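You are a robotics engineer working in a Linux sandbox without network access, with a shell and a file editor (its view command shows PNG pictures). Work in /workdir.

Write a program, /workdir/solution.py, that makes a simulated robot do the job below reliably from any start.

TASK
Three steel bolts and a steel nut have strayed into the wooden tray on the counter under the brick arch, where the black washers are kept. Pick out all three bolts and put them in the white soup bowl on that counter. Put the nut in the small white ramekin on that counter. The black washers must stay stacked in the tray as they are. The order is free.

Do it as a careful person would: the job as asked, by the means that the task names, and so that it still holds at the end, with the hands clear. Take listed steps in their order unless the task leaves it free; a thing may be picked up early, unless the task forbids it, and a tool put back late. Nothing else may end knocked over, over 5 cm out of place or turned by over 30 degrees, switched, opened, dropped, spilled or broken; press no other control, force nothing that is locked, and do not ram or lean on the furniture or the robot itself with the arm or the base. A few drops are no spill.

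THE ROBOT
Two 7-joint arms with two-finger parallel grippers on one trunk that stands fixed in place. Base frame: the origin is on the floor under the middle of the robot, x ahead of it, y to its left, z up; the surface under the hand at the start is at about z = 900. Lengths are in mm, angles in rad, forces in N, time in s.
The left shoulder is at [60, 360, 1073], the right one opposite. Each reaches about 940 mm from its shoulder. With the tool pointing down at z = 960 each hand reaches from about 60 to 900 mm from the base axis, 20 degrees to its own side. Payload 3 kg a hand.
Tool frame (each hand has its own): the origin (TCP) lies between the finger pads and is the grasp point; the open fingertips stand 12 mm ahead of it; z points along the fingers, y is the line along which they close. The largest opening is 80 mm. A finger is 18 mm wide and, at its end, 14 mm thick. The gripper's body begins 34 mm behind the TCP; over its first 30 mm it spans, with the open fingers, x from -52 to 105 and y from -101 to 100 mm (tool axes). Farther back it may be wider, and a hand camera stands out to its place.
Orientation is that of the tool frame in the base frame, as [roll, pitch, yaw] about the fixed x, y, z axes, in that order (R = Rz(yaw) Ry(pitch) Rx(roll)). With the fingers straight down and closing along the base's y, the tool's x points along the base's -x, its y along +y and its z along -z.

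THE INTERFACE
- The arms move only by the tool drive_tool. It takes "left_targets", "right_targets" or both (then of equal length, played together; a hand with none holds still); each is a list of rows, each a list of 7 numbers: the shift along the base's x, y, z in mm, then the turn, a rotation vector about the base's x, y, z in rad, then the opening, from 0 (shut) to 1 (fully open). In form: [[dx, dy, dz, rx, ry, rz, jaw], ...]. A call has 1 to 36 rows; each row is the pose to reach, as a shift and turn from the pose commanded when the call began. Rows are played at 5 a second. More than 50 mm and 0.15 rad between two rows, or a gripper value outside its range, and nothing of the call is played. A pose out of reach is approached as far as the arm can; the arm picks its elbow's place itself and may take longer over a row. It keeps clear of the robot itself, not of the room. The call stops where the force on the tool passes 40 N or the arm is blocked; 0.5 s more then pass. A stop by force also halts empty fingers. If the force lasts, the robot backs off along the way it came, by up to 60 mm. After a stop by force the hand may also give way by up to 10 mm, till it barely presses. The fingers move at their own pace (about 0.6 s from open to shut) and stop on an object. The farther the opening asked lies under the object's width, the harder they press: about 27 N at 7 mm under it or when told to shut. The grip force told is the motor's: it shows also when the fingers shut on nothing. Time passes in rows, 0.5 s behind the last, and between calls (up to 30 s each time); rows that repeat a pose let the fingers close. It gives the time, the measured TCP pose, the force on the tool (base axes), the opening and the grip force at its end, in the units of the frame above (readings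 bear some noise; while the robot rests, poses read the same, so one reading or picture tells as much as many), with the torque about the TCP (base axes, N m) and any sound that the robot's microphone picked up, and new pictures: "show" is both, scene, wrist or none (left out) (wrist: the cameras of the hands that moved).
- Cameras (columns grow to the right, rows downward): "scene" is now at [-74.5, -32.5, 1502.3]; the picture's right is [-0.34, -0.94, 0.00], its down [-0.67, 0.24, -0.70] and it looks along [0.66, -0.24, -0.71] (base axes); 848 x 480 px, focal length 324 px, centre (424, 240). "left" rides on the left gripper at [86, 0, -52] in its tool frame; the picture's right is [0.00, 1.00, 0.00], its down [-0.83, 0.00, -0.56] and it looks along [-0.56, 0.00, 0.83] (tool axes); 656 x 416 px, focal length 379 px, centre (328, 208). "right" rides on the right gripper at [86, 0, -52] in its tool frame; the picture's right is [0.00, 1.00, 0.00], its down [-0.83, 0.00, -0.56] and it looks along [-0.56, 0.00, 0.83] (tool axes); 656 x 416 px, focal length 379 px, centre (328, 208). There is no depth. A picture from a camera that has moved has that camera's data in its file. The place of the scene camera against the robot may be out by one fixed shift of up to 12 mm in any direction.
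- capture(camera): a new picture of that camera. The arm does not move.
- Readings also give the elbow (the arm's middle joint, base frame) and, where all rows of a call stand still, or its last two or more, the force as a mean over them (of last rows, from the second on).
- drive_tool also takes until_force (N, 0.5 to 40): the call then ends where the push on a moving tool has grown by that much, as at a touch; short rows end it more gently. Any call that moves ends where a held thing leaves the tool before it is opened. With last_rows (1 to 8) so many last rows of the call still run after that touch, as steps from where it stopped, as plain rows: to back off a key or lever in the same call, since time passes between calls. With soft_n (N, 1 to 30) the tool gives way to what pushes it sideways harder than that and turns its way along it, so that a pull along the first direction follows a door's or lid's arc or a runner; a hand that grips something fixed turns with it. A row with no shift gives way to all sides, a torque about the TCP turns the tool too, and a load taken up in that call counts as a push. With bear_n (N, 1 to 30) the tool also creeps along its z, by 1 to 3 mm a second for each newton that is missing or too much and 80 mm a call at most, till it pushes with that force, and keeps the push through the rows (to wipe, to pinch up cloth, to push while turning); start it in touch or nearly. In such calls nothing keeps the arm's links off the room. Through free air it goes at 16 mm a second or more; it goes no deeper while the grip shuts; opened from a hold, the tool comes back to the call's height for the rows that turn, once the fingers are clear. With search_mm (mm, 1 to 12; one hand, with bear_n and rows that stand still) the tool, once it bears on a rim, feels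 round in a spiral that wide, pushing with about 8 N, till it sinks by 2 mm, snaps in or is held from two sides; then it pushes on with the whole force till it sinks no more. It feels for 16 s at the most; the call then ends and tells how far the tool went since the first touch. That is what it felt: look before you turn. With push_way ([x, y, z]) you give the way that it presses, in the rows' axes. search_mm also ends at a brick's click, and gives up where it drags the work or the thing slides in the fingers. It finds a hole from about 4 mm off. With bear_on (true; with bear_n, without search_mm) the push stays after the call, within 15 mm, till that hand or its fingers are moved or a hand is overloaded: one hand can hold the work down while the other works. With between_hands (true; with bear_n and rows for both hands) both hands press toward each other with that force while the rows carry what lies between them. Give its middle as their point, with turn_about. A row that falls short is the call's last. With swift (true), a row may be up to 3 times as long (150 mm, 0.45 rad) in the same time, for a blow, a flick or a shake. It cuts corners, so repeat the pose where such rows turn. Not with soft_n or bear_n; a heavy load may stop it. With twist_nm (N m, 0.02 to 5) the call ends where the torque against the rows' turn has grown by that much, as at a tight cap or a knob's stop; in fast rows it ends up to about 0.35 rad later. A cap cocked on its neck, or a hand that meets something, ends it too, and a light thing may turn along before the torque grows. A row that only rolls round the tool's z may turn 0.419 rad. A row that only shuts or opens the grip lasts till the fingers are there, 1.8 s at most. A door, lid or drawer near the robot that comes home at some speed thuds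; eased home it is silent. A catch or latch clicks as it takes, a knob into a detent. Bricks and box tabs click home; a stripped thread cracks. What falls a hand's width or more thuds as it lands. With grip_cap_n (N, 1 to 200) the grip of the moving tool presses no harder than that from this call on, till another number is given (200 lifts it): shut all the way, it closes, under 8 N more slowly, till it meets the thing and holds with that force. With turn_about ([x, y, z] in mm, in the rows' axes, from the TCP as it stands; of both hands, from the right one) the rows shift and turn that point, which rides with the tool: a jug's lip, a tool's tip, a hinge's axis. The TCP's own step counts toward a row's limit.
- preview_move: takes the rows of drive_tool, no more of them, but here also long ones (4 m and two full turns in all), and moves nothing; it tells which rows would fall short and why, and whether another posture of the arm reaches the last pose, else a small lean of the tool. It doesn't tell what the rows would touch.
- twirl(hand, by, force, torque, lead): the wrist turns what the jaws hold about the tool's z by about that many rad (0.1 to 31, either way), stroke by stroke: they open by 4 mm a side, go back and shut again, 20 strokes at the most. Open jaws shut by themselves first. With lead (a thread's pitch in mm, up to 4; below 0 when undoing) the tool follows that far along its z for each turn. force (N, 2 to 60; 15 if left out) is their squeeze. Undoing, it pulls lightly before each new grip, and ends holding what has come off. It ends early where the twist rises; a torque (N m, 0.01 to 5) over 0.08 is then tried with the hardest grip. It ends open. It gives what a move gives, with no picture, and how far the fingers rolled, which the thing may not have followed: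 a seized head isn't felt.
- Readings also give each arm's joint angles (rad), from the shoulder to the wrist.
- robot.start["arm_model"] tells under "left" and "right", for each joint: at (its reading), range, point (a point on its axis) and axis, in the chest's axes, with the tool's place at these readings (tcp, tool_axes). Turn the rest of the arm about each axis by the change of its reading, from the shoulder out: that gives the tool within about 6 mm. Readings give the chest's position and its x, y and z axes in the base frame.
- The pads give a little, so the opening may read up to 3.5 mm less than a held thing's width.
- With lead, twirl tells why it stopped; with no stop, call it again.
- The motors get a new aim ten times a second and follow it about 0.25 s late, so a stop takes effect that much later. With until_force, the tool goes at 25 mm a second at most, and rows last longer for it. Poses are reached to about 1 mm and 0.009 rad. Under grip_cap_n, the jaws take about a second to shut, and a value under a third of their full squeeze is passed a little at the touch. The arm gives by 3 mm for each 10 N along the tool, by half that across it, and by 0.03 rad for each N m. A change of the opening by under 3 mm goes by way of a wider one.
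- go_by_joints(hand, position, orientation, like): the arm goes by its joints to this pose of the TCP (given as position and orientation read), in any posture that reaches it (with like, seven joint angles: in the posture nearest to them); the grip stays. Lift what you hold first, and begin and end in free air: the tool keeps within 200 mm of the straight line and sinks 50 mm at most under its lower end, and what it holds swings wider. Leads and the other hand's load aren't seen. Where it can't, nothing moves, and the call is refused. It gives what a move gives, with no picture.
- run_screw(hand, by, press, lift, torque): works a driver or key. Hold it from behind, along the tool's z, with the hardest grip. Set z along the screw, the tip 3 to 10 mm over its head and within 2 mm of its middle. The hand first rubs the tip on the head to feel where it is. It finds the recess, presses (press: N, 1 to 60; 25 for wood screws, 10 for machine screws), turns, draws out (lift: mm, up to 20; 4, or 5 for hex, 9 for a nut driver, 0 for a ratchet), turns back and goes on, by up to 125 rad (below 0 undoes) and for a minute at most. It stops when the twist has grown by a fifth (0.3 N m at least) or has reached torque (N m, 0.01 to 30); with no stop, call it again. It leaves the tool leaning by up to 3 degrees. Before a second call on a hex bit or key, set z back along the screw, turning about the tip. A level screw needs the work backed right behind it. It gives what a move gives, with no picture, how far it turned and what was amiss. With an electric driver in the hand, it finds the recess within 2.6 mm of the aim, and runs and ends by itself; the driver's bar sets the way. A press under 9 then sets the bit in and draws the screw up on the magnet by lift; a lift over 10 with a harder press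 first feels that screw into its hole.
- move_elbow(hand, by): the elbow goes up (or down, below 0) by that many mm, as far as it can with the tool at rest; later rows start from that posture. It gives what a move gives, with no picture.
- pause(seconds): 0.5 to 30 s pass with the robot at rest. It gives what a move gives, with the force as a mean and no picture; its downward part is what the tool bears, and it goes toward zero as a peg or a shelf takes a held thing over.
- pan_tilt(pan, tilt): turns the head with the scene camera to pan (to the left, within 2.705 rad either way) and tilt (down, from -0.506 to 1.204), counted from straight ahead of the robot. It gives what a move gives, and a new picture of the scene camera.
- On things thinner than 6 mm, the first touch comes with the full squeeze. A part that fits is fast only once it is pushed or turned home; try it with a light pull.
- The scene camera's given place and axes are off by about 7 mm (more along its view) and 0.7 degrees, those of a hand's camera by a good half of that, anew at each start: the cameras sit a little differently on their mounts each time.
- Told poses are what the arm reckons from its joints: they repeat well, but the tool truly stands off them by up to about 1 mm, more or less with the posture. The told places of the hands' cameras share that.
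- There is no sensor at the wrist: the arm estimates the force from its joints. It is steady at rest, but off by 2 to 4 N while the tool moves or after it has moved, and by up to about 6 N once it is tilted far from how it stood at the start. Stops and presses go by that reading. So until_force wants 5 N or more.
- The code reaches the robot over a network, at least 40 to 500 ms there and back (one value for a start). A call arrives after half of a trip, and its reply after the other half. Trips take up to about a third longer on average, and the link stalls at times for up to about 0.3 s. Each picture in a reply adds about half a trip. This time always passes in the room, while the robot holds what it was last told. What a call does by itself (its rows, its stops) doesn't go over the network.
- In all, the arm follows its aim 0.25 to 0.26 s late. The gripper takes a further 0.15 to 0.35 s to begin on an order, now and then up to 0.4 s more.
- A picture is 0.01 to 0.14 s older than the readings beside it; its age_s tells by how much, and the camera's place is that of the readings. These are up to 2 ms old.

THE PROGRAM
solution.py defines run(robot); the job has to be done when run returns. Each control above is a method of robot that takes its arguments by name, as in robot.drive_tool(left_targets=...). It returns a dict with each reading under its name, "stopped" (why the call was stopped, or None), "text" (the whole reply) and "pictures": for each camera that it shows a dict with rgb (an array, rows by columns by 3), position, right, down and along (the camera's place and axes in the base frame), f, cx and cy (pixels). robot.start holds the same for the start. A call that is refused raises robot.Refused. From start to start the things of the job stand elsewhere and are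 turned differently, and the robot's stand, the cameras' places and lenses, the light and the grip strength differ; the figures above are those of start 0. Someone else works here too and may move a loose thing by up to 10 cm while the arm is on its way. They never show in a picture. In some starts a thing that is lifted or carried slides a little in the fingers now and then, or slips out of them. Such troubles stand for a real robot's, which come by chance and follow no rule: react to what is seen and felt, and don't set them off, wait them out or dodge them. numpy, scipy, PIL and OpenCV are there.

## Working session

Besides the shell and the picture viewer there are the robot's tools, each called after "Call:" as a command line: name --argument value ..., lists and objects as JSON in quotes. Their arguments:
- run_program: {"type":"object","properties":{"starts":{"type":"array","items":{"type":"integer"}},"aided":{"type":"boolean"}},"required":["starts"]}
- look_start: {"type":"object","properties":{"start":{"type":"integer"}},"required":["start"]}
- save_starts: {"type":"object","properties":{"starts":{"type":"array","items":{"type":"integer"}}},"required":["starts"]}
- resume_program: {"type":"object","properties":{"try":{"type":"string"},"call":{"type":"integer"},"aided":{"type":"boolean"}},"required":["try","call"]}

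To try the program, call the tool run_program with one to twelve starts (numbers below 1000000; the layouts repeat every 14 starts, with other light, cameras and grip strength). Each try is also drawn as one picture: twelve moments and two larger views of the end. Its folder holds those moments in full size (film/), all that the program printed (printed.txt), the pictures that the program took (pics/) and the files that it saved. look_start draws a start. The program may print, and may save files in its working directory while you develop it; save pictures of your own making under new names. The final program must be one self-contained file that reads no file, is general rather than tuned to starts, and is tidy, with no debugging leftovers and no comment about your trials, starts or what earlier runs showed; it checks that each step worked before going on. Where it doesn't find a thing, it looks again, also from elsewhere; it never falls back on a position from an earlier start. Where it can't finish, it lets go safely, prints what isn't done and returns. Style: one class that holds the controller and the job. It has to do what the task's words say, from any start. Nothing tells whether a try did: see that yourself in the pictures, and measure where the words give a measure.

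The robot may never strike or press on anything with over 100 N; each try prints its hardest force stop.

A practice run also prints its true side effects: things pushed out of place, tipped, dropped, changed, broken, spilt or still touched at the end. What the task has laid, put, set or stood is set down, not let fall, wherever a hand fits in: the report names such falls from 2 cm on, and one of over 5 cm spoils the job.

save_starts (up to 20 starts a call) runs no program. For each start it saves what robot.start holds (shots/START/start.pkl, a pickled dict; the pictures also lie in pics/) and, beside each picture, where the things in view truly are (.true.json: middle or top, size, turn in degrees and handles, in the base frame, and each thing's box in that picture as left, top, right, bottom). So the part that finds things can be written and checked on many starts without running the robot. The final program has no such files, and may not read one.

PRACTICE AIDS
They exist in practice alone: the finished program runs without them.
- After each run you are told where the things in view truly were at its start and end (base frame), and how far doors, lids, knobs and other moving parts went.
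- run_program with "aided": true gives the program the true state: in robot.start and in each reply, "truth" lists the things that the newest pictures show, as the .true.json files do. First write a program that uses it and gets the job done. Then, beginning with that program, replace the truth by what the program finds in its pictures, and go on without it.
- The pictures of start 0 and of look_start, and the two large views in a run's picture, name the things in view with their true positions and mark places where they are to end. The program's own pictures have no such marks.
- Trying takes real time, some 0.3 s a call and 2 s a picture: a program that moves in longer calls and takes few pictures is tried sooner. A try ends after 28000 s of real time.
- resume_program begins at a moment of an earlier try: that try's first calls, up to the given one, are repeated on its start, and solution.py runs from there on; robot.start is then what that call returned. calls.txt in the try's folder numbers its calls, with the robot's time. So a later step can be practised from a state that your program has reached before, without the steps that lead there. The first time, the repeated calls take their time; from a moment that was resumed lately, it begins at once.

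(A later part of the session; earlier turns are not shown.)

```bash
cd /workdir && ls && cat core.py
```

```text
cal.py
core.py
core_aided_v1.py
data.py
dbg
dev_aided.py
dev_base.py
dev_t.py
flt.py
g1.py
lst.py
mont.py
p_head.py
p_vision.py
pics
rim.py
runs
shots
solution.py
start0
t1.py
t2.py
t3.py
t3s.py
vis.py
"""Sorts stray steel parts out of a tray: the bolts into the soup bowl, the nut into the ramekin."""
from itertools import product
from types import SimpleNamespace

import cv2
import numpy as np
from scipy.spatial.transform import Rotation

HANDS = ("left", "right")
SIDE = {"left": 1, "right": -1}
COUNTER = 900.0
TRAY = SimpleNamespace(half=np.array([95.0, 130.0]), wall=8.0, rim=35.0, floor=6.0)
WASHERS = SimpleNamespace(radius=11.0, height=18.0)
VESSELS = {
    "bowl": SimpleNamespace(radius=80.0, rim=48.0, inner=(36.0, 75.0), floor=5.0),
    "ramekin": SimpleNamespace(radius=50.0, rim=50.0, inner=(33.0, 41.0), floor=5.0),
}
PARTS = {
    "bolt": SimpleNamespace(count=3, goal="bowl", length=60.0, width=10.0, middle=6.0, top=16.0, period=np.pi),
    "nut": SimpleNamespace(count=1, goal="ramekin", length=24.0, width=21.0, middle=5.0, top=10.0, period=np.pi / 3),
}
FINGERTIP = 12.0
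FULL_OPENING = 80.0
UPPER_ARM, FOREARM = 326.6, 392.8


class Sorter:
    def __init__(self, robot):
        self.robot = robot
        self.reading = robot.start
        self.yaw = {hand: SIDE[hand] * np.pi for hand in HANDS}
        self.opening = {hand: FULL_OPENING for hand in HANDS}
        self.tray = None
        self.washers = None
        self.vessels = {}
        self.parts = []
        self.delivered = {kind: 0 for kind in PARTS}

    # ---------------------------------------------------------------- motion

    @staticmethod
    def axes(pose):
        angles = np.asarray(pose, float)[..., 3:] * [1, -1, 1]
        return Rotation.from_euler("ZYX", angles).as_matrix() * [1, -1, -1]

    @staticmethod
    def heading(angle):
        return np.stack([np.cos(angle), np.sin(angle)], -1)

    def pose(self, hand):
        roll, pitch, yaw = self.reading[hand + "_orientation"]
        yaw += 2 * np.pi * np.round((self.yaw[hand] - yaw) / (2 * np.pi))
        return np.array([*self.reading[hand + "_position"], yaw, -pitch, roll % (2 * np.pi) - np.pi])

    def move(self, hand, *targets, opening=None, step=40.0, **options):
        if opening is not None:
            self.opening[hand] = float(opening)
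        path, last = [], self.pose(hand)
        for target in targets:
            change = target - last
            count = int(max(np.linalg.norm(change[:3]) / step, np.abs(change[3:]).sum() / 0.13)) + 1
            path += list(np.linspace(last, target, count + 1)[1:])
            last = target
        path.append(last)
        for leg in np.array_split(path, -(-len(path) // 22)):
            now = self.pose(hand)
            turns = Rotation.from_matrix(self.axes(leg) @ self.axes(now).T).as_rotvec()
            jaws = np.full(len(leg), self.opening[hand] / FULL_OPENING)
            rows = np.column_stack([leg[:, :3] - now[:3], turns, jaws])
            self.reading = self.robot.drive_tool(**{hand + "_targets": rows.tolist()}, **options)
            self.yaw[hand] = (now[3] + leg[-1, 3]) / 2
            if self.reading["stopped"]:
                return False
        return np.linalg.norm(self.pose(hand)[:3] - last[:3]) < 5

    def set_fingers(self, hand, opening):
        self.opening[hand] = float(opening)
        rows = [[0, 0, 0, 0, 0, 0, self.opening[hand] / FULL_OPENING]] * 3
        self.reading = self.robot.drive_tool(**{hand + "_targets": rows})

    def holding(self, hand):
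        return self.opening[hand] == 0 and self.reading[hand + "_width"] > 4

    @staticmethod
    def at_height(pose, z):
        return np.array([*pose[:2], z, *pose[3:]])

    def travel(self, hand, target, opening=None):
        now = self.pose(hand)
        safe = COUNTER + 105
        self.move(hand, self.at_height(now, max(now[2], safe)))if now[2] < safe - 25 else None
        return self.move(hand, self.at_height(target, max(target[2], safe)), target, opening=opening)

    def park(self, hand):
        rest = np.array([520, SIDE[hand] * 540, COUNTER + 360, SIDE[hand] * 0.5, 0.2, 0])
        if np.linalg.norm(self.pose(hand)[:3] - rest[:3]) > 20:
            self.travel(hand, rest)

    # -------------------------------------------------------------- planning

    def posture(self, hand, poses):
        """The arm's stretch, the wrist's bend and the hand's twist at these poses, with the elbow up."""
        axes = self.axes(poses)
        arm = poses[..., :3] - 207 * axes[..., 2] - [60, SIDE[hand] * 360, 1073]
        across = arm - (arm * axes[..., 2]).sum(-1, keepdims=True) * axes[..., 2]
        x, y, z = (arm - 88 * across / np.linalg.norm(across, axis=-1, keepdims=True)).T
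        stretch, bearing = np.sqrt(x * x + y * y + z * z), np.arctan2(y, x)
        fold = np.arccos(np.clip((stretch ** 2 + FOREARM ** 2 - UPPER_ARM ** 2) / (2 * stretch * FOREARM), -1, 1))
        slope = np.arcsin(z / stretch) - fold - 0.21
        forearm = np.stack([np.cos(slope) * np.cos(bearing), np.cos(slope) * np.sin(bearing), np.sin(slope)], -1)
        x, y, z = np.einsum("...i,...ij->j...", forearm, axes)
        plain = poses[..., 3] - bearing
        return stretch, np.arccos(z), SIDE[hand] * (plain + (np.arctan2(y, x) - plain + np.pi) % (2 * np.pi) - np.pi)

    def reaches(self, hand, poses):
        stretch, bend, twist = self.posture(hand, poses)
        return (stretch < UPPER_ARM + FOREARM - 8) & (bend > 0.3) & (twist > -0.3) & (twist < 3.9)

    def tray_depth(self, xy):
        centre, angle = self.tray[:2], self.tray[2]
        local = (xy - centre) @ self.heading(np.array([angle, angle + np.pi / 2])).T
        return (TRAY.half - np.abs(local)).min(-1)

    def support(self, xy, margin=0.0):
        depth = self.tray_depth(xy)
        height = np.where(depth > TRAY.wall + margin, TRAY.floor, np.where(depth > -margin, TRAY.rim, 0))
        for name, centre in self.vessels.items():
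            vessel, radius = VESSELS[name], np.linalg.norm(xy - centre, axis=-1)
            inside = np.interp(radius + margin, vessel.inner, [vessel.floor, vessel.rim])
            height = np.maximum(height, inside * (radius < vessel.radius + margin))
        return COUNTER + height

    def skyline(self, xy, skip=None, margin=3.0):
        height = self.support(xy, margin)
        near = np.linalg.norm(xy - self.washers, axis=-1) < WASHERS.radius + margin + 2
        height = np.maximum(height, near * (COUNTER + TRAY.floor + WASHERS.height + 3))
        for part in self.parts:
            if part is not skip:
                shape = PARTS[part.kind]
                local = (xy - part.centre[:2]) @ self.heading(part.angle + np.array([0, np.pi / 2])).T
                body = (np.abs(local) < np.array([shape.length, shape.width]) / 2 + margin).all(-1)
                head = (np.abs(local - [26, 0]) < np.array([4, 9]) + margin).all(-1) & (part.kind == "bolt")
                height = np.maximum(height, np.where(head, part.centre[2] + 10, body * (part.centre[2] + 6)))
        return height

    @staticmethod
    def hand_points(opening):
        fingers = [(x, side * (opening / 2 + y), z) for x, side in product((-9, 0, 9), (-1, 1))
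                   for y, z in ((0, FINGERTIP), (7, FINGERTIP), (14, FINGERTIP), (17, -7), (20, -11), (23, -16), (26, -20))]
        body = [(x, y, z) for y in np.linspace(-101, 101, 27) for x, z in ((-27, -60), (-18, -34), (18, -34), (27, -60))]
        ends = [(x, y, -34) for x, y in product((-9, 0, 9), (-101, 101))]
        fittings = [(x, y, z) for y in np.linspace(-21, 21, 5) for x, z in
                    ((-52, -80), (-52, -63), (-52, -46), (-42, -46), (-32, -46), (75, -56), (85, -50), (95, -43), (105, -37))]
        return np.array(fingers + body + ends + fittings, float)

    def lowest(self, poses, points, skip=None):
        offsets = np.einsum("nij,pj->npi", self.axes(poses), points)
        return (self.skyline(poses[:, None, :2] + offsets[..., :2], skip) - offsets[..., 2]).max(1) + 2

    def workable(self, hand, poses):
        return self.reaches(hand, poses) & self.reaches(hand, poses + [0, 0, 70, 0, 0, 0])

    def plan_grasps(self, hand, part):
        shape, plans = PARTS[part.kind], []
        if part.kind == "bolt":
            styles = [(0, 10, 0), (0.35, 18, 8), (-0.35, 18, 8), (0.7, 30, 20), (-0.7, 30, 20), (np.pi / 2, 60, 25)]
        else:
            styles = [(0, 21, 0), (0.25, 24, 6), (-0.25, 24, 6), (0.5, 24, 12)]
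        for (skew, width, penalty), gap in product(styles, (13, 8, 4)):
            opening = min(width + 2 * gap, FULL_OPENING)
            slides = (4, -4, 10, -12, -20) if width == 10 else (0, -4, 4)
            yaws = part.angle + skew + shape.period * np.arange(-8, 9)
            grid = np.array(list(product(yaws[np.abs(yaws) < 4.5], np.arange(-0.3, 0.75, 0.1), (0, -0.1, 0.1, -0.2, 0.2), slides)))
            yaw, pitch, roll, slide = grid.T
            way = np.where(np.cos(yaw - part.angle) < 0, -1, 1)
            poses = np.column_stack([np.tile(part.centre, (len(grid), 1)), yaw, pitch, roll])
            poses[:, :2] += (way * slide)[:, None] * self.heading(yaw)
            poses[:, :3] -= 7 * self.axes(poses)[..., 2]
            cost = (penalty + 0.8 * (13 - gap) + 0.3 * np.abs(slide - slides[0]) + 30 * pitch ** 2 + 40 * np.abs(roll)
                    + 2 * np.abs(yaw) + 20 * np.maximum(-pitch, 0))
            keep = self.workable(hand, poses)
            poses, cost = poses[keep], cost[keep]
            if not len(poses):
                continue
            poses[:, 2] = np.maximum(self.lowest(poses, self.hand_points(opening), part), part.centre[2])
            bite = FINGERTIP - ((part.centre - poses[:, :3]) * self.axes(poses)[..., 2]).sum(1)
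            cost += 3 * np.maximum(5 - bite, 0)
            plans += [SimpleNamespace(hand=hand, pose=p, opening=opening, cost=c)
                      for p, c in zip(poses[bite > 0.5], cost[bite > 0.5])]
        return sorted(plans, key=lambda plan: plan.cost)

    def held_points(self, part, pose):
        shape = PARTS[part.kind]
        along, across = self.heading(part.angle), self.heading(part.angle + np.pi / 2)
        points = [[*(a * shape.length * along + b * shape.width * across), -shape.middle]
                  for a, b in product(np.linspace(-0.5, 0.5, 7), (-0.5, 0.5))]
        return (part.centre + np.array(points) - pose[:3]) @ self.axes(pose)

    def plan_release(self, hand, load, spots, spot_costs, yaw_now, skip=None):
        grid = np.array(list(product(range(len(spots)), SIDE[hand] * np.arange(-1.2, 3.7, 0.3), np.arange(-0.2, 0.85, 0.1))))
        index, yaw, pitch = grid[:, 0].astype(int), grid[:, 1], grid[:, 2]
        ground = self.support(spots).min()
        poses = np.column_stack([spots[index], np.full(len(grid), ground), yaw, pitch, 0 * yaw])
        poses[:, :3] -= self.axes(poses) @ load.mean(0)
        cost = spot_costs[index] + 2 * np.abs(yaw - yaw_now) + 10 * pitch ** 2
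        keep = self.workable(hand, poses)
        if not keep.any():
            return None
        poses, cost = poses[keep], cost[keep]
        z = self.lowest(poses, np.vstack([self.hand_points(np.ptp(load[:, 1]) + 6), load]), skip)
        fall = z - poses[:, 2]
        cost += fall + 3 * np.maximum(fall - 15, 0)
        best = np.argmin(cost)
        return SimpleNamespace(pose=self.at_height(poses[best], z[best]), fall=fall[best], cost=cost[best])

    def plan_delivery(self, hand, kind, load, yaw_now, skip=None):
        name = PARTS[kind].goal
        offsets = np.array(list(product(np.linspace(-1, 1, 5), repeat=2))) * (20 if name == "bowl" else 6)
        radius = np.linalg.norm(offsets, axis=1)
        last = self.delivered[kind] + 1 >= PARTS[kind].count
        return self.plan_release(hand, load, self.vessels[name] + offsets, 0.3 * np.abs(radius - (0 if last else 15)), yaw_now, skip)

    def plan_relay(self, hand, load, yaw_now):
        spots = np.array(list(product(np.arange(450, 760, 15.0), np.arange(-210, 211, 15.0))))
        room = self.free_room(spots)
        cost = (0.5 * np.maximum(70 - room, 0) + 0.02 * np.linalg.norm(spots - self.pose(hand)[:2], axis=1)
                + 0.3 * np.maximum(np.hypot(spots[:, 0] - 60, np.abs(spots[:, 1]) + 360) - 740, 0))
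        for name, centre in self.vessels.items():
            cost += 0.3 * np.maximum(VESSELS[name].radius + 115 - np.linalg.norm(spots - centre, axis=1), 0)
        best = [i for i in np.argsort(cost) if room[i] > 45][:20]
        return self.plan_release(hand, load, spots[best], cost[best], yaw_now) if best else None

    def plan_route(self, hand, start, end, kind):
        shifts = np.array(list(product(np.arange(-150, 151, 25.0), repeat=2)))
        vias = (start + end) / 2 + np.pad(shifts, ((0, 0), (0, 4)))
        paths = np.concatenate([np.linspace(start, vias, 15), np.linspace(vias, end, 15)]).swapaxes(0, 1)
        xy = paths[..., :2]
        steps = np.linalg.norm(np.diff(xy, axis=1), axis=-1)
        risk = 1 + 0.5 * np.maximum(75 - np.linalg.norm(xy - self.washers, axis=-1), 0)
        for name, centre in self.vessels.items():
            if name != PARTS[kind].goal:
                risk += 2.0 * (np.linalg.norm(xy - centre, axis=-1) < VESSELS[name].radius + 25)
        risk += 0.5 * np.maximum(self.edge + 70 - xy[..., 0], 0)
        cost = (steps * risk[:, 1:]).sum(1) + 0.01 * np.linalg.norm(shifts, axis=1)
        cost += 1e3 * (~self.reaches(hand, paths.reshape(-1, 6))).reshape(len(vias), -1).sum(1)
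        return vias[np.argmin(cost)]

    def choose(self, part):
        options = []
        for hand in HANDS:
            plans = self.plan_grasps(hand, part)
            by_pitch = {round(plan.pose[4], 1): plan for plan in reversed(plans)}
            for plan in sorted(by_pitch.values(), key=lambda plan: plan.cost)[:4]:
                drop = self.plan_delivery(hand, part.kind, self.held_points(part, plan.pose), plan.pose[3], part)
                if drop and drop.fall < 40:
                    options.append((plan.cost + drop.cost, plan, False))
            if plans:
                options.append((plans[0].cost + (100 if self.in_both_reaches(part) else 25), plans[0], True))
        return min(options, key=lambda option: option[0])[1:] if options else (None, False)

    @staticmethod
    def in_both_reaches(part):
        return np.hypot(part.centre[0] - 60, abs(part.centre[1]) + 360) < 770

    def view_pose(self, hand, point, height, yaw, pitch):
        """A pose from which the hand's camera has the point in the middle, leaning as reach demands."""
        for lean in np.arange(pitch, 1.2, 0.05):
            pose = np.array([0, 0, 0, yaw, lean, 0.0])
            camera, sight = self.axes(pose) @ [86, 0, -52], self.axes(pose) @ [-0.5, 0, 0.866]
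            pose[:3] = point - camera + sight * (height + camera[2] - point[2]) / sight[2]
            if self.reaches(hand, pose):
                return pose
        bearing = np.arctan2(point[1] - SIDE[hand] * 360, point[0] - 60)
        return None if yaw == bearing else self.view_pose(hand, point, height, bearing, pitch)

    # ------------------------------------------------------------------- job

    def is_home(self, part):
        name = PARTS[part.kind].goal
        return np.linalg.norm(part.centre[:2] - self.vessels[name]) < VESSELS[name].inner[1]

    def strays(self, kind=None):
        return [part for part in self.parts if not self.is_home(part) and kind in (None, part.kind)]

    def pick(self, part):
        plan, relay = self.choose(part)
        for _ in range(4):
            if plan is None:
                return None
            hand = plan.hand
            self.park(HANDS[hand == "left"])
            self.travel(hand, self.view_pose(hand, part.centre, COUNTER + 90, plan.pose[3], max(plan.pose[4], 0.2)), plan.opening)
            self.look(hand)
            seen = min(self.strays(part.kind), key=lambda other: np.linalg.norm(other.centre - part.centre), default=None)
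            if seen is None:
                return None
            shift, part = np.linalg.norm(seen.centre - part.centre), seen
            plan, relay = self.choose(part)
            if plan and plan.hand == hand and shift < 25:
                break
        else:
            return None
        self.move(hand, self.at_height(plan.pose, COUNTER + 80), opening=plan.opening)
        self.descend(hand, plan.pose, 12)
        if self.pose(hand)[2] > plan.pose[2] + 3:
            print(f"The fingers met something above the {part.kind}; looking again.")
            return None
        self.move(hand, self.at_height(plan.pose, self.pose(hand)[2] + 1.6))
        self.set_fingers(hand, 0)
        if not self.holding(hand):
            print(f"The grip missed the {part.kind}; looking again.")
            self.set_fingers(hand, 15)
            return None
        self.parts = [other for other in self.parts if other is not part]
        return hand, self.held_points(part, self.pose(hand)), relay

    def descend(self, hand, pose, beyond):
        if self.move(hand, self.at_height(pose, pose[2] + 6), step=5, until_force=7):
            self.move(hand, self.at_height(pose, pose[2] - beyond), step=2, until_force=6)

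    def carry(self, hand, kind, load, relay):
        level = COUNTER + 78
        self.move(hand, self.at_height(self.pose(hand), level), step=15)
        for _ in range(4):
            if not self.holding(hand):
                return False
            now = self.pose(hand)
            plan = self.plan_relay(hand, load, now[3]) if relay else self.plan_delivery(hand, kind, load, now[3])
            above = self.at_height(plan.pose, level)
            if _ and np.linalg.norm(above[:2] - now[:2]) < 30:
                break
            self.move(hand, self.plan_route(hand, now, above, kind), above, step=30)
            if self.holding(hand):
                self.look(hand)
        self.move(hand, above, step=20)
        if not self.holding(hand):
            return False
        self.descend(hand, plan.pose, 0)
        if not self.holding(hand):
            return False
        print('release', kind, 'fall', round(plan.fall, 1), 'short', round(self.pose(hand)[2] - plan.pose[2], 1), plan.pose.round(2))
        self.set_fingers(hand, self.reading[hand + "_width"] + 7)
        now = self.pose(hand)
        self.travel(hand, self.view_pose(hand, now[:3], COUNTER + 110, now[3], max(now[4], 0.35)))
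        self.look(hand)
        if not relay:
            self.delivered[kind] += 1
        return True

    def work(self):
        self.survey()
        for _ in range(24):
            strays = self.strays()
            if not strays:
                break
            part = min(strays, key=lambda part: (self.tray_depth(part.centre[:2]) > 0, part.centre[1] + 0.5 * part.centre[0]))
            grip = self.pick(part)
            if grip:
                hand, load, relay = grip
                if not self.carry(hand, part.kind, load, relay):
                    print(f"The {part.kind} slipped out; looking for it.")
                    now = self.pose(hand)
                    self.travel(hand, self.view_pose(hand, np.array([*now[:2], COUNTER]), COUNTER + 170, now[3], 0.5), FULL_OPENING)
                    self.look(hand)
        for hand in HANDS:
            self.park(hand)

    def survey(self):
        for hand, x, y, z, yaw, pitch in (("left", 680, 330, 300, 1.57, 0.15), ("right", 680, -470, 300, -1.57, 0.15),
                                          ("right", 650, -80, 360, 0, 0.6), ("right", 650, -450, 360, -0.15, 0.6),
                                          ("left", 620, -20, 330, -0.3, 0.55), ("left", 650, 200, 360, 0, 0.6)):
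            self.move(hand, np.array([x, y, COUNTER + z, yaw, pitch, 0]))
            self.look(hand)


def run(robot):
    Sorter(robot).work()
```

```bash
cd /workdir && cat p_head.py p_vision.py
```

```text
"""Sorts stray steel parts out of a tray: the bolts into the soup bowl, the nut into the ramekin.

The hand cameras are first calibrated on the counter's pattern and map the counter. Tray, vessels and parts are found
by fitting their outlines to the pictures. Grips and releases are planned against a height model of these things. A
part that no single arm can take all the way is set down on free counter, where the other hand takes it over.

Lengths are in mm, in the base frame. A hand's pose is (x, y, z, yaw, pitch, roll): yaw is the way to the camera's
side of the hand, and pitch leans the fingers that way. A part's pose is (x, y, z, yaw, slope, spin) of its axis.
"""
from itertools import combinations, product
from types import SimpleNamespace

import cv2
import numpy as np
from scipy import ndimage
from scipy.optimize import least_squares
from scipy.spatial.transform import Rotation

HANDS = ("left", "right")
SIDE = {"left": 1, "right": -1}
OTHER = {"left": "right", "right": "left"}
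SHOULDERS = {hand: np.array([60.0, 360.0 * SIDE[hand], 1073.0]) for hand in HANDS}
UPPER_ARM, FOREARM = 326.6, 392.8
WRIST_BEHIND, WRIST_ASIDE = 207.0, 88.0
CAMERA = np.array([86.0, 0.0, -52.0])
FINGERTIP = 12.0
FULL_OPENING = 80.0

COUNTER = 900.0
CARRY_LEVEL = COUNTER + 76
TRAVEL_LEVEL = COUNTER + 105
AREA = np.array([[380.0, -800.0], [1100.0, 620.0]])

# half: half of the outer size; round: the corners' radius; lip: the rim's width; edge: the height at which its outline
# shows; the inside falls from the rim's height to the floor's between the two distances "wall" from the outline.
HOLDERS = {
    "tray": SimpleNamespace(half=(95, 130), round=10, lip=5.5, edge=34, rim=35, floor=6, wall=(7, 8)),
    "bowl": SimpleNamespace(half=(80, 80), round=80, lip=0.5, edge=45, rim=48, floor=5, wall=(5, 44)),
    "ramekin": SimpleNamespace(half=(50, 50), round=50, lip=7.5, edge=47, rim=50, floor=4, wall=(6, 18)),
}
# prisms: (sides, corner radius, from, to) along the axis; rest: the middle's height and the axis's slope when lying.
PARTS = {
    "bolt": SimpleNamespace(count=3, goal="bowl", prisms=((6, 5.0, -30, 23), (6, 9.2, 23, 30)), rest=(6.3, 0.07)),
    "nut": SimpleNamespace(count=1, goal="ramekin", prisms=((6, 12.1, -5, 5), (12, 5.6, 5, 5)), rest=(5.0, np.pi / 2)),
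}
WASHERS = SimpleNamespace(radius=11.0, height=18.0)


class Sorter:
    """The controller and the job."""

    def __init__(self, robot):
        self.robot = robot
        self.reading = robot.start
        self.yaw = {hand: SIDE[hand] * np.pi for hand in HANDS}
        self.opening = {hand: FULL_OPENING for hand in HANDS}
        self.mounts = {hand: np.zeros(6) for hand in HANDS}
        self.casts = {hand: 0.0 for hand in HANDS}
        self.random = np.random.default_rng(0)
        self.pattern = self.flat = self.washers = None
        self.places = {}
        self.parts = []
        self.delivered = {kind: 0 for kind in PARTS}

    # -------------------------------------------------------------- geometry

    @staticmethod
    def frame(poses):
        return Rotation.from_euler("ZYX", np.asarray(poses, float)[..., 3:] * [1, -1, 1]).as_matrix()

    def tool_axes(self, poses):
        return self.frame(poses) * [1, -1, -1]

    @staticmethod
    def heading(angle):
        return np.stack([np.cos(angle), np.sin(angle)], -1)

    @staticmethod
    def distance(a, b):
        """The level distance between points."""
        return np.hypot(a[..., 0] - b[..., 0], a[..., 1] - b[..., 1])

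    @staticmethod
    def at_height(pose, z):
        return np.array([*pose[:2], z, *pose[3:]])

    @staticmethod
    def grid(low, high, step):
        axes = [np.arange(a, b, step, dtype=np.float32) for a, b in zip(low, high)]
        return np.stack(np.meshgrid(*axes, indexing="ij"), -1)

    def local(self, xy, centre, angle):
        return (xy[..., :2] - centre[:2]) @ self.heading(angle + np.array([0, np.pi / 2])).T

    def depth_in(self, name, xy, place=None):
        """How far points lie inside a holder's outline; a place is (x, y, angle)."""
        holder, place = HOLDERS[name], self.places[name] if place is None else place
        beyond = np.abs(self.local(xy, place, place[2])) - holder.half + holder.round
        x, y = beyond[..., 0], beyond[..., 1]
        return holder.round - np.hypot(np.maximum(x, 0), np.maximum(y, 0)) - np.minimum(np.maximum(x, y), 0)

    def support(self, xy, margin=0.0):
        """The height of counter, tray and vessels, with their walls widened by the margin."""
        height = 0
        for name in self.places:
            holder, depth = HOLDERS[name], self.depth_in(name, xy)
            inside = np.interp(depth - margin, holder.wall, [holder.rim, holder.floor])
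            height = np.maximum(height, inside * (depth > -margin))
        return COUNTER + height

    def pose(self, hand):
        roll, pitch, yaw = self.reading[hand + "_orientation"]
        yaw += 2 * np.pi * np.round((self.yaw[hand] - yaw) / (2 * np.pi))
        return np.array([*self.reading[hand + "_position"], yaw, -pitch, roll % (2 * np.pi) - np.pi])

    # --------------------------------------------------------------- cameras

    def make_view(self, hand, picture):
        """A hand camera's picture with its geometry, its edges and a mask of what the fingers leave clear."""
        view = SimpleNamespace(hand=hand, picture=picture, log=np.log(picture["rgb"].astype(np.float32) + 8))
        self.mount(view, self.mounts[hand])
        view.edges = self.edges(view.log, 1.3, 0.012)
        view.clear = np.ones(view.log.shape[:2], np.float32)
        pose, gap = self.pose(hand), self.reading[hand + "_width"] / 2
        profile = ((-1, 13), (15, 13), (15, -5), (28, -22), (28, -34), (-1, -34))
        blocks = [[(x, side * (gap + y), z) for x in (-10, 10) for y, z in profile] for side in (-1, 1)]
        if self.holding(hand):
            blocks.append(list(product((-40, 40 if gap < 9 else 16), (-gap - 6, gap + 6), (-4, 20))))
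        for block in blocks:
            corners = self.project(view, pose[:3] + np.array(block) @ self.tool_axes(pose).T)
            cv2.fillConvexPoly(view.clear, cv2.convexHull(corners.astype(np.int32)), 0)
        return view

    @staticmethod
    def mount(view, error):
        """Corrects the camera's told place by a shift (mm) and a turn (1/500 rad) in its own axes."""
        axes = np.column_stack([view.picture[name] for name in ("right", "down", "along")])
        view.origin = view.picture["position"] + axes @ error[:3]
        view.axes = axes @ Rotation.from_rotvec(error[3:] / 500).as_matrix()
        view.middle = np.array([view.picture["cx"], view.picture["cy"]]) - 0.5

    @staticmethod
    def project(view, points):
        ahead = (points - view.origin) @ view.axes
        return (view.middle + view.picture["f"] * ahead[..., :2] / np.maximum(ahead[..., 2:], 1)).astype(np.float32)

    @staticmethod
    def unproject(view, pixels, z):
        rays = (pixels - view.middle) / view.picture["f"] @ view.axes[:, :2].T + view.axes[:, 2]
        return view.origin[:2] + rays[..., :2] * (z - view.origin[2]) / np.minimum(rays[..., 2:], -0.05)

    def sample(self, view, image, points):
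        return cv2.remap(image, self.project(view, points), None, cv2.INTER_LINEAR)

    def from_above(self, view, xy, z):
        """The picture as it falls on the level plane at z, and where that is seen."""
        points = np.dstack([xy, np.full(xy.shape[:2], z)])
        seen = ndimage.minimum_filter(self.sample(view, view.clear, points) > 0.99, 7)
        return self.sample(view, view.log, points), seen

    @staticmethod
    def blur(image, sigma):
        return cv2.GaussianBlur(image.astype(np.float32), (0, 0), sigma)

    def edges(self, log, sigma, faint):
        """Cosine and sine of twice the gradient's direction; they fade where the gradient is faint."""
        smooth = self.blur(log, sigma)
        u, v = cv2.Sobel(smooth, -1, 0, 1, scale=1 / 8), cv2.Sobel(smooth, -1, 1, 0, scale=1 / 8)
        uu, uv, vv = (cv2.transform(product_, np.full((1, 3), 1 / 3)) for product_ in (u * u, u * v, v * v))
        return np.dstack([uu - vv, 2 * uv]) / (uu + vv + faint ** 2)[..., None]

    def warmth(self, view, log):
        """Red against blue: near 0 on porcelain and steel, near 1 on wood."""
        return self.blur(log[..., 0] - log[..., 2], 1) - self.casts[view.hand]

    @staticmethod
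    def correlate(image, kernel):
        return cv2.filter2D(image.astype(np.float32), -1, kernel.astype(np.float32), borderType=cv2.BORDER_CONSTANT)

    def edge_match(self, edges, weights, normal):
        """At each place, how well edges agree with a template of weighted normal directions."""
        weights = weights / weights.sum()
        return (self.correlate(edges[..., 0], weights * np.cos(2 * normal))
                + self.correlate(edges[..., 1], weights * np.sin(2 * normal)))

    def calibrate(self, views):
        """Finds how the cameras sit on their mounts: all views must put a mark of the counter at one place."""
        finder = cv2.SIFT_create(1500, contrastThreshold=0.02)
        marks = [finder.detectAndCompute(cv2.cvtColor(view.picture["rgb"], cv2.COLOR_RGB2GRAY), None) for view in views]
        pixels = [cv2.KeyPoint_convert(points) for points, _ in marks]
        first = np.cumsum([0] + [len(points) for points in pixels])
        pairs = np.array([(first[i] + match.queryIdx, first[j] + match.trainIdx)
                          for i, j in combinations(range(len(views)), 2)
                          for match in cv2.BFMatcher(crossCheck=True).match(marks[i][1], marks[j][1])])

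        def gaps(errors):
            self.mounts = dict(zip(HANDS, errors.reshape(2, 6)))
            for view in views:
                self.mount(view, self.mounts[view.hand])
            spots = np.vstack([self.unproject(view, points, COUNTER) for view, points in zip(views, pixels)])
            return spots[pairs[:, 0]] - spots[pairs[:, 1]]

        errors = np.zeros(12)
        for limit in (30, 5, 2.5):
            near = np.linalg.norm(gaps(errors), axis=1) < limit
            errors = least_squares(lambda e: np.append(gaps(e)[near], 0.3 * e), errors, loss="soft_l1", f_scale=0.5).x
        gaps(errors)

    def texture(self, log):
        grey = log[..., 1]
        return self.blur(grey, 1.2) - self.blur(grey, 3)

    def likeness(self, a, b, sigma):
        return self.blur(a * b, sigma) / np.sqrt((self.blur(a * a, sigma) + 1e-4) * (self.blur(b * b, sigma) + 1e-4))

    def map_counter(self, views):
        """The counter is flat and bare where views from different places show the same pattern on it."""
        xy = self.grid(*AREA, 1.0)
        logs, seens = zip(*(self.from_above(view, xy, COUNTER) for view in views))
        textures = [self.texture(log) * seen for log, seen in zip(logs, seens)]
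        votes = np.zeros((len(views), *xy.shape[:2]), np.uint8)
        for i, j in combinations(range(len(views)), 2):
            if self.distance(views[i].origin, views[j].origin) > 120:
                votes[[i, j]] += ndimage.grey_opening(self.likeness(textures[i], textures[j], 4) > 0.6, 17)
        self.flat = votes.any(0)
        self.pattern = sum(vote * texture for vote, texture in zip(votes, textures)) / np.maximum(votes.sum(0), 1)
        for hand in HANDS:
            warmths = [self.warmth(view, log)[vote > 0] for view, log, vote in zip(views, logs, votes) if view.hand == hand]
            self.casts[hand] += np.percentile(np.concatenate(warmths), 20)

    def clear_holders_from_map(self):
        xy = self.grid(*AREA, 1.0)
        self.flat &= np.max([self.depth_in(name, xy) for name in self.places], 0) < 0
        self.pattern *= self.flat

    @staticmethod
    def on_map(image, xy):
        return ndimage.map_coordinates(image.astype(np.float32), np.moveaxis(xy[..., :2] - AREA[0], -1, 0), order=1)

    # ------------------------------------------------------ tray and vessels

    def best_place(self, views, name, low, high, step, angles):
        """The place between two corners where a holder's rim and colour fit best, how well, and how much is seen."""
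        holder = HOLDERS[name]
        border = step * (np.hypot(*holder.half) // step + 4)
        xy, patch = self.grid(low - border, high + border, step), self.grid([-border] * 2, [border + step / 2] * 2, step)
        edges = colour = seen = 0
        for view in views:
            log, mask = self.from_above(view, xy, COUNTER + holder.edge)
            warmth = self.warmth(view, log)
            edges += mask[..., None] * self.edges(log, 0.7, 0.02)
            colour += 1.0 * mask * (warmth > 0.45 if name == "tray" else np.abs(warmth) < 0.22)
            seen += 1.0 * mask
        allowed, results = ((xy >= low) & (xy <= high)).all(-1), []
        for angle in angles:
            depth = self.depth_in(name, patch, np.array([0, 0, angle]))
            rim = np.exp(-(depth / step) ** 2) + np.exp(-((depth - holder.lip) / step) ** 2)
            share = self.correlate(seen, rim / rim.sum())
            filled = self.correlate(colour, depth > 3) / (self.correlate(seen, depth > 3) + 1)
            fit = self.edge_match(edges, rim, np.arctan2(*np.gradient(depth)[::-1])) * filled
            merit = np.where(allowed, fit / (share + 0.25 * len(views)), -1)
            best = np.unravel_index(np.argmax(merit), merit.shape)
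            results.append((merit[best], np.array([*xy[best], angle]), fit[best] / (share[best] + 0.01), share[best]))
        return max(results, key=lambda result: result[0])[1:]

    def refine_place(self, views, name, place):
        angles = place[2] + (np.linspace(-0.06, 0.06, 7) if name == "tray" else np.zeros(1))
        return self.best_place(views, name, place[:2] - 10, place[:2] + 10, 1.5 if name == "tray" else 1.0, angles)

    def locate(self, views, name):
        """Searches the whole counter for a holder."""
        step, angles = (4.0, np.arange(-1.6, 1.6, 0.08)) if name == "tray" else (2.0, [0.0])
        place, fit, seen = self.refine_place(views, name, self.best_place(views, name, *AREA, step, angles)[0])
        self.debug = (place, fit, seen)
        found = fit > 0.25 and seen > 1.2
        if found:
            self.places[name] = place
        return found

    # ----------------------------------------------------------------- parts

    def steel(self, view):
        """For each pixel, from 0 to 1: it is grey, and it does not show the bare counter."""
        xy = self.seen_ground(view)
        log, _ = self.from_above(view, xy, COUNTER)
        bare = np.clip(self.likeness(self.texture(log), self.on_map(self.pattern, xy), 2.5) * 2.5 - 1.1, 0, 1)
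        pixels = self.grid((0, 0), view.clear.shape, 1.0)[..., ::-1]
        cells = (self.unproject(view, pixels, COUNTER) - xy[0, 0]).astype(np.float32)
        bare = cv2.remap(bare, cells[..., 1], cells[..., 0], cv2.INTER_LINEAR)
        return np.clip((0.6 - self.warmth(view, view.log)) / 0.3, 0, 1) * (1 - bare) * view.clear

    def seen_ground(self, view):
        rows, columns = view.clear.shape
        corners = self.unproject(view, np.array(list(product((0, columns), (0, rows)))), COUNTER)
        corners = np.clip(corners, view.origin[:2] - 320, view.origin[:2] + 320)
        return self.grid(corners.min(0), corners.max(0), 1.0)

    def part_guesses(self, view, kind):
        """Rough poses from flat templates: a grey strip between two edges, or a grey disc with a hole."""
        xy, level = self.seen_ground(view), COUNTER + 11
        log, seen = self.from_above(view, xy, level)
        edges = self.edges(log, 0.7, 0.03) * seen[..., None]
        steel = self.sample(view, view.steel, np.dstack([xy, np.full(seen.shape, level)]))
        patch, maps = self.grid((-38, -38), (39, 39), 1.0), []
        angles = np.arange(0, np.pi, np.pi / 30) if kind == "bolt" else np.zeros(1)
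        for angle in angles:
            along, across = np.moveaxis(self.local(patch, np.zeros(2), angle), -1, 0)
            if kind == "bolt":
                outside, normal = np.maximum(np.abs(along) - 30, np.abs(across) - 5), angle + np.pi / 2
                lines = np.exp(-(np.abs(across) - 4.7) ** 2 / 2) * (np.abs(along) < 27)
            else:
                outside, normal = np.hypot(along, across) - 11, np.arctan2(across, along)
                lines = np.exp(-outside ** 2 / 2) + 2 * np.exp(-(outside + 5.4) ** 2 / 2)
            body, around = outside < 0, (outside > 3) & (outside < 8)
            maps.append(self.edge_match(edges, lines, normal)
                        + self.correlate(steel, 0.7 * body / body.sum() - 0.35 * around / around.sum()))
        merit = np.max(maps, 0) * seen * self.on_worktop(xy)
        peaks = np.argwhere((merit == ndimage.maximum_filter(merit, 15)) & (merit > 0.5))
        guesses = []
        for i, j in sorted(peaks, key=lambda peak: -merit[tuple(peak)])[:PARTS[kind].count + 3]:
            point, (height, slope) = np.array([*xy[i, j], level]), PARTS[kind].rest
            ray = (point - view.origin) / (level - view.origin[2])
            floor = min(self.support(point), COUNTER + 6)
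            guesses.append(np.array([*(point + ray * (floor + height - level)), angles[np.argmax([m[i, j] for m in maps])], slope, 0]))
        return guesses

    def on_worktop(self, xy):
        near = np.max([self.depth_in(name, xy) for name in self.places], 0) > -45
        return near | (self.on_map(self.flat, xy) > 0.5)

    @staticmethod
    def wireframe(kind):
        """Pieces of a part's edges: middle, run, and the normals of the two faces that meet there."""
        pieces = []
        for sides, radius, start, end in PARTS[kind].prisms:
            turn = np.arange(2 * sides + 2) * np.pi / sides
            spokes, axis = np.column_stack([0 * turn, np.cos(turn), np.sin(turn)]), np.array([1.0, 0, 0])
            for k in range(0, 2 * sides, 2):
                a, face, b, next_face = radius * spokes[k], spokes[k + 1], radius * spokes[k + 2], spokes[k + 3]
                lines = [(a + end * axis, b + end * axis, axis, face if end > start else axis)]
                if end > start:
                    lines += [(a + start * axis, b + start * axis, -axis, face), (b + start * axis, b + end * axis, face, next_face)]
                for p, q, one, other in lines:
                    count = int(np.ceil(np.linalg.norm(q - p) / 5.5))
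                    pieces += [(p + (q - p) * (i + 0.5) / count, (q - p) / count, one, other) for i in range(count)]
        return np.array(pieces).swapaxes(0, 1)

    def part_match(self, view, kind, wire, poses):
        """How well a part's visible edges and its grey body agree with the picture, for each pose."""
        middles, runs, one, other = wire
        frames = self.frame(poses)
        sight = (view.origin - poses[:, None, :3]) @ frames - middles
        facing = ((sight * one).sum(-1) > 0).astype(int) + ((sight * other).sum(-1) > 0)
        turned = frames.swapaxes(1, 2)
        points = poses[:, None, :3] + middles @ turned
        pixels = self.project(view, points)
        du, dv = np.moveaxis(self.project(view, points + runs @ turned) - pixels, -1, 0)
        length = np.hypot(du, dv) + 1e-6
        edges = cv2.remap(view.edges, pixels, None, cv2.INTER_LINEAR)
        agreement = (edges[..., 0] * (du * du - dv * dv) - edges[..., 1] * 2 * du * dv) / length ** 2
        weights = np.array([0, 1, 0.25 if kind == "bolt" else 1])[facing] * length
        clear = cv2.remap(view.clear, pixels, None, cv2.INTER_NEAREST)
        outline = (agreement * weights * clear).sum(1) / (weights * (0.6 * clear + 0.4)).sum(1)
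        if kind == "bolt":
            body = np.array([(x, 0, 0) for x in np.linspace(-27, 27, 10)] + [(26.5, -6, 0), (26.5, 6, 0)])
        else:
            body = np.column_stack([np.full(8, 3), 8 * self.heading(np.arange(8) * np.pi / 4)])
        body = poses[:, None, :3] + body @ turned
        grey = self.sample(view, view.steel, body).sum(1) / (self.sample(view, view.clear, body).sum(1) + 0.01)
        return outline * (0.3 + 0.7 * grey)

    def evolve(self, views, kind, poses, spread, rounds):
        """Improves a crowd of poses by keeping the best and scattering them ever less."""
        wire = self.wireframe(kind)
        for scale in np.geomspace(1, 0.15, rounds):
            fits = np.mean([self.part_match(view, kind, wire, poses) for view in views], 0)
            best = poses[np.argsort(-fits)[:12]]
            poses = np.vstack([best, np.repeat(best, 14, 0) + self.random.normal(size=(168, 6)) * spread * scale])
        return SimpleNamespace(kind=kind, pose=best[0], fit=fits.max())

    def fit_lying(self, views, kind, guess):
        poses = np.tile(guess, (300, 1))
        poses[:, :2] += self.random.normal(0, 1, (300, 2))
        if kind == "bolt":
            poses[:, :2] += self.random.normal(0, 5, (300, 1)) * self.heading(guess[3])
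            poses[:, 3] += self.random.normal(0, 0.04, 300) + np.pi * (np.arange(300) % 2)
        else:
            poses[:, 3] = self.random.uniform(0, np.pi / 3, 300)
        return self.evolve(views, kind, poses, np.array([1.2, 1.2, 0, 0.04 if kind == "bolt" else 0.15, 0, 0]), 6)
```

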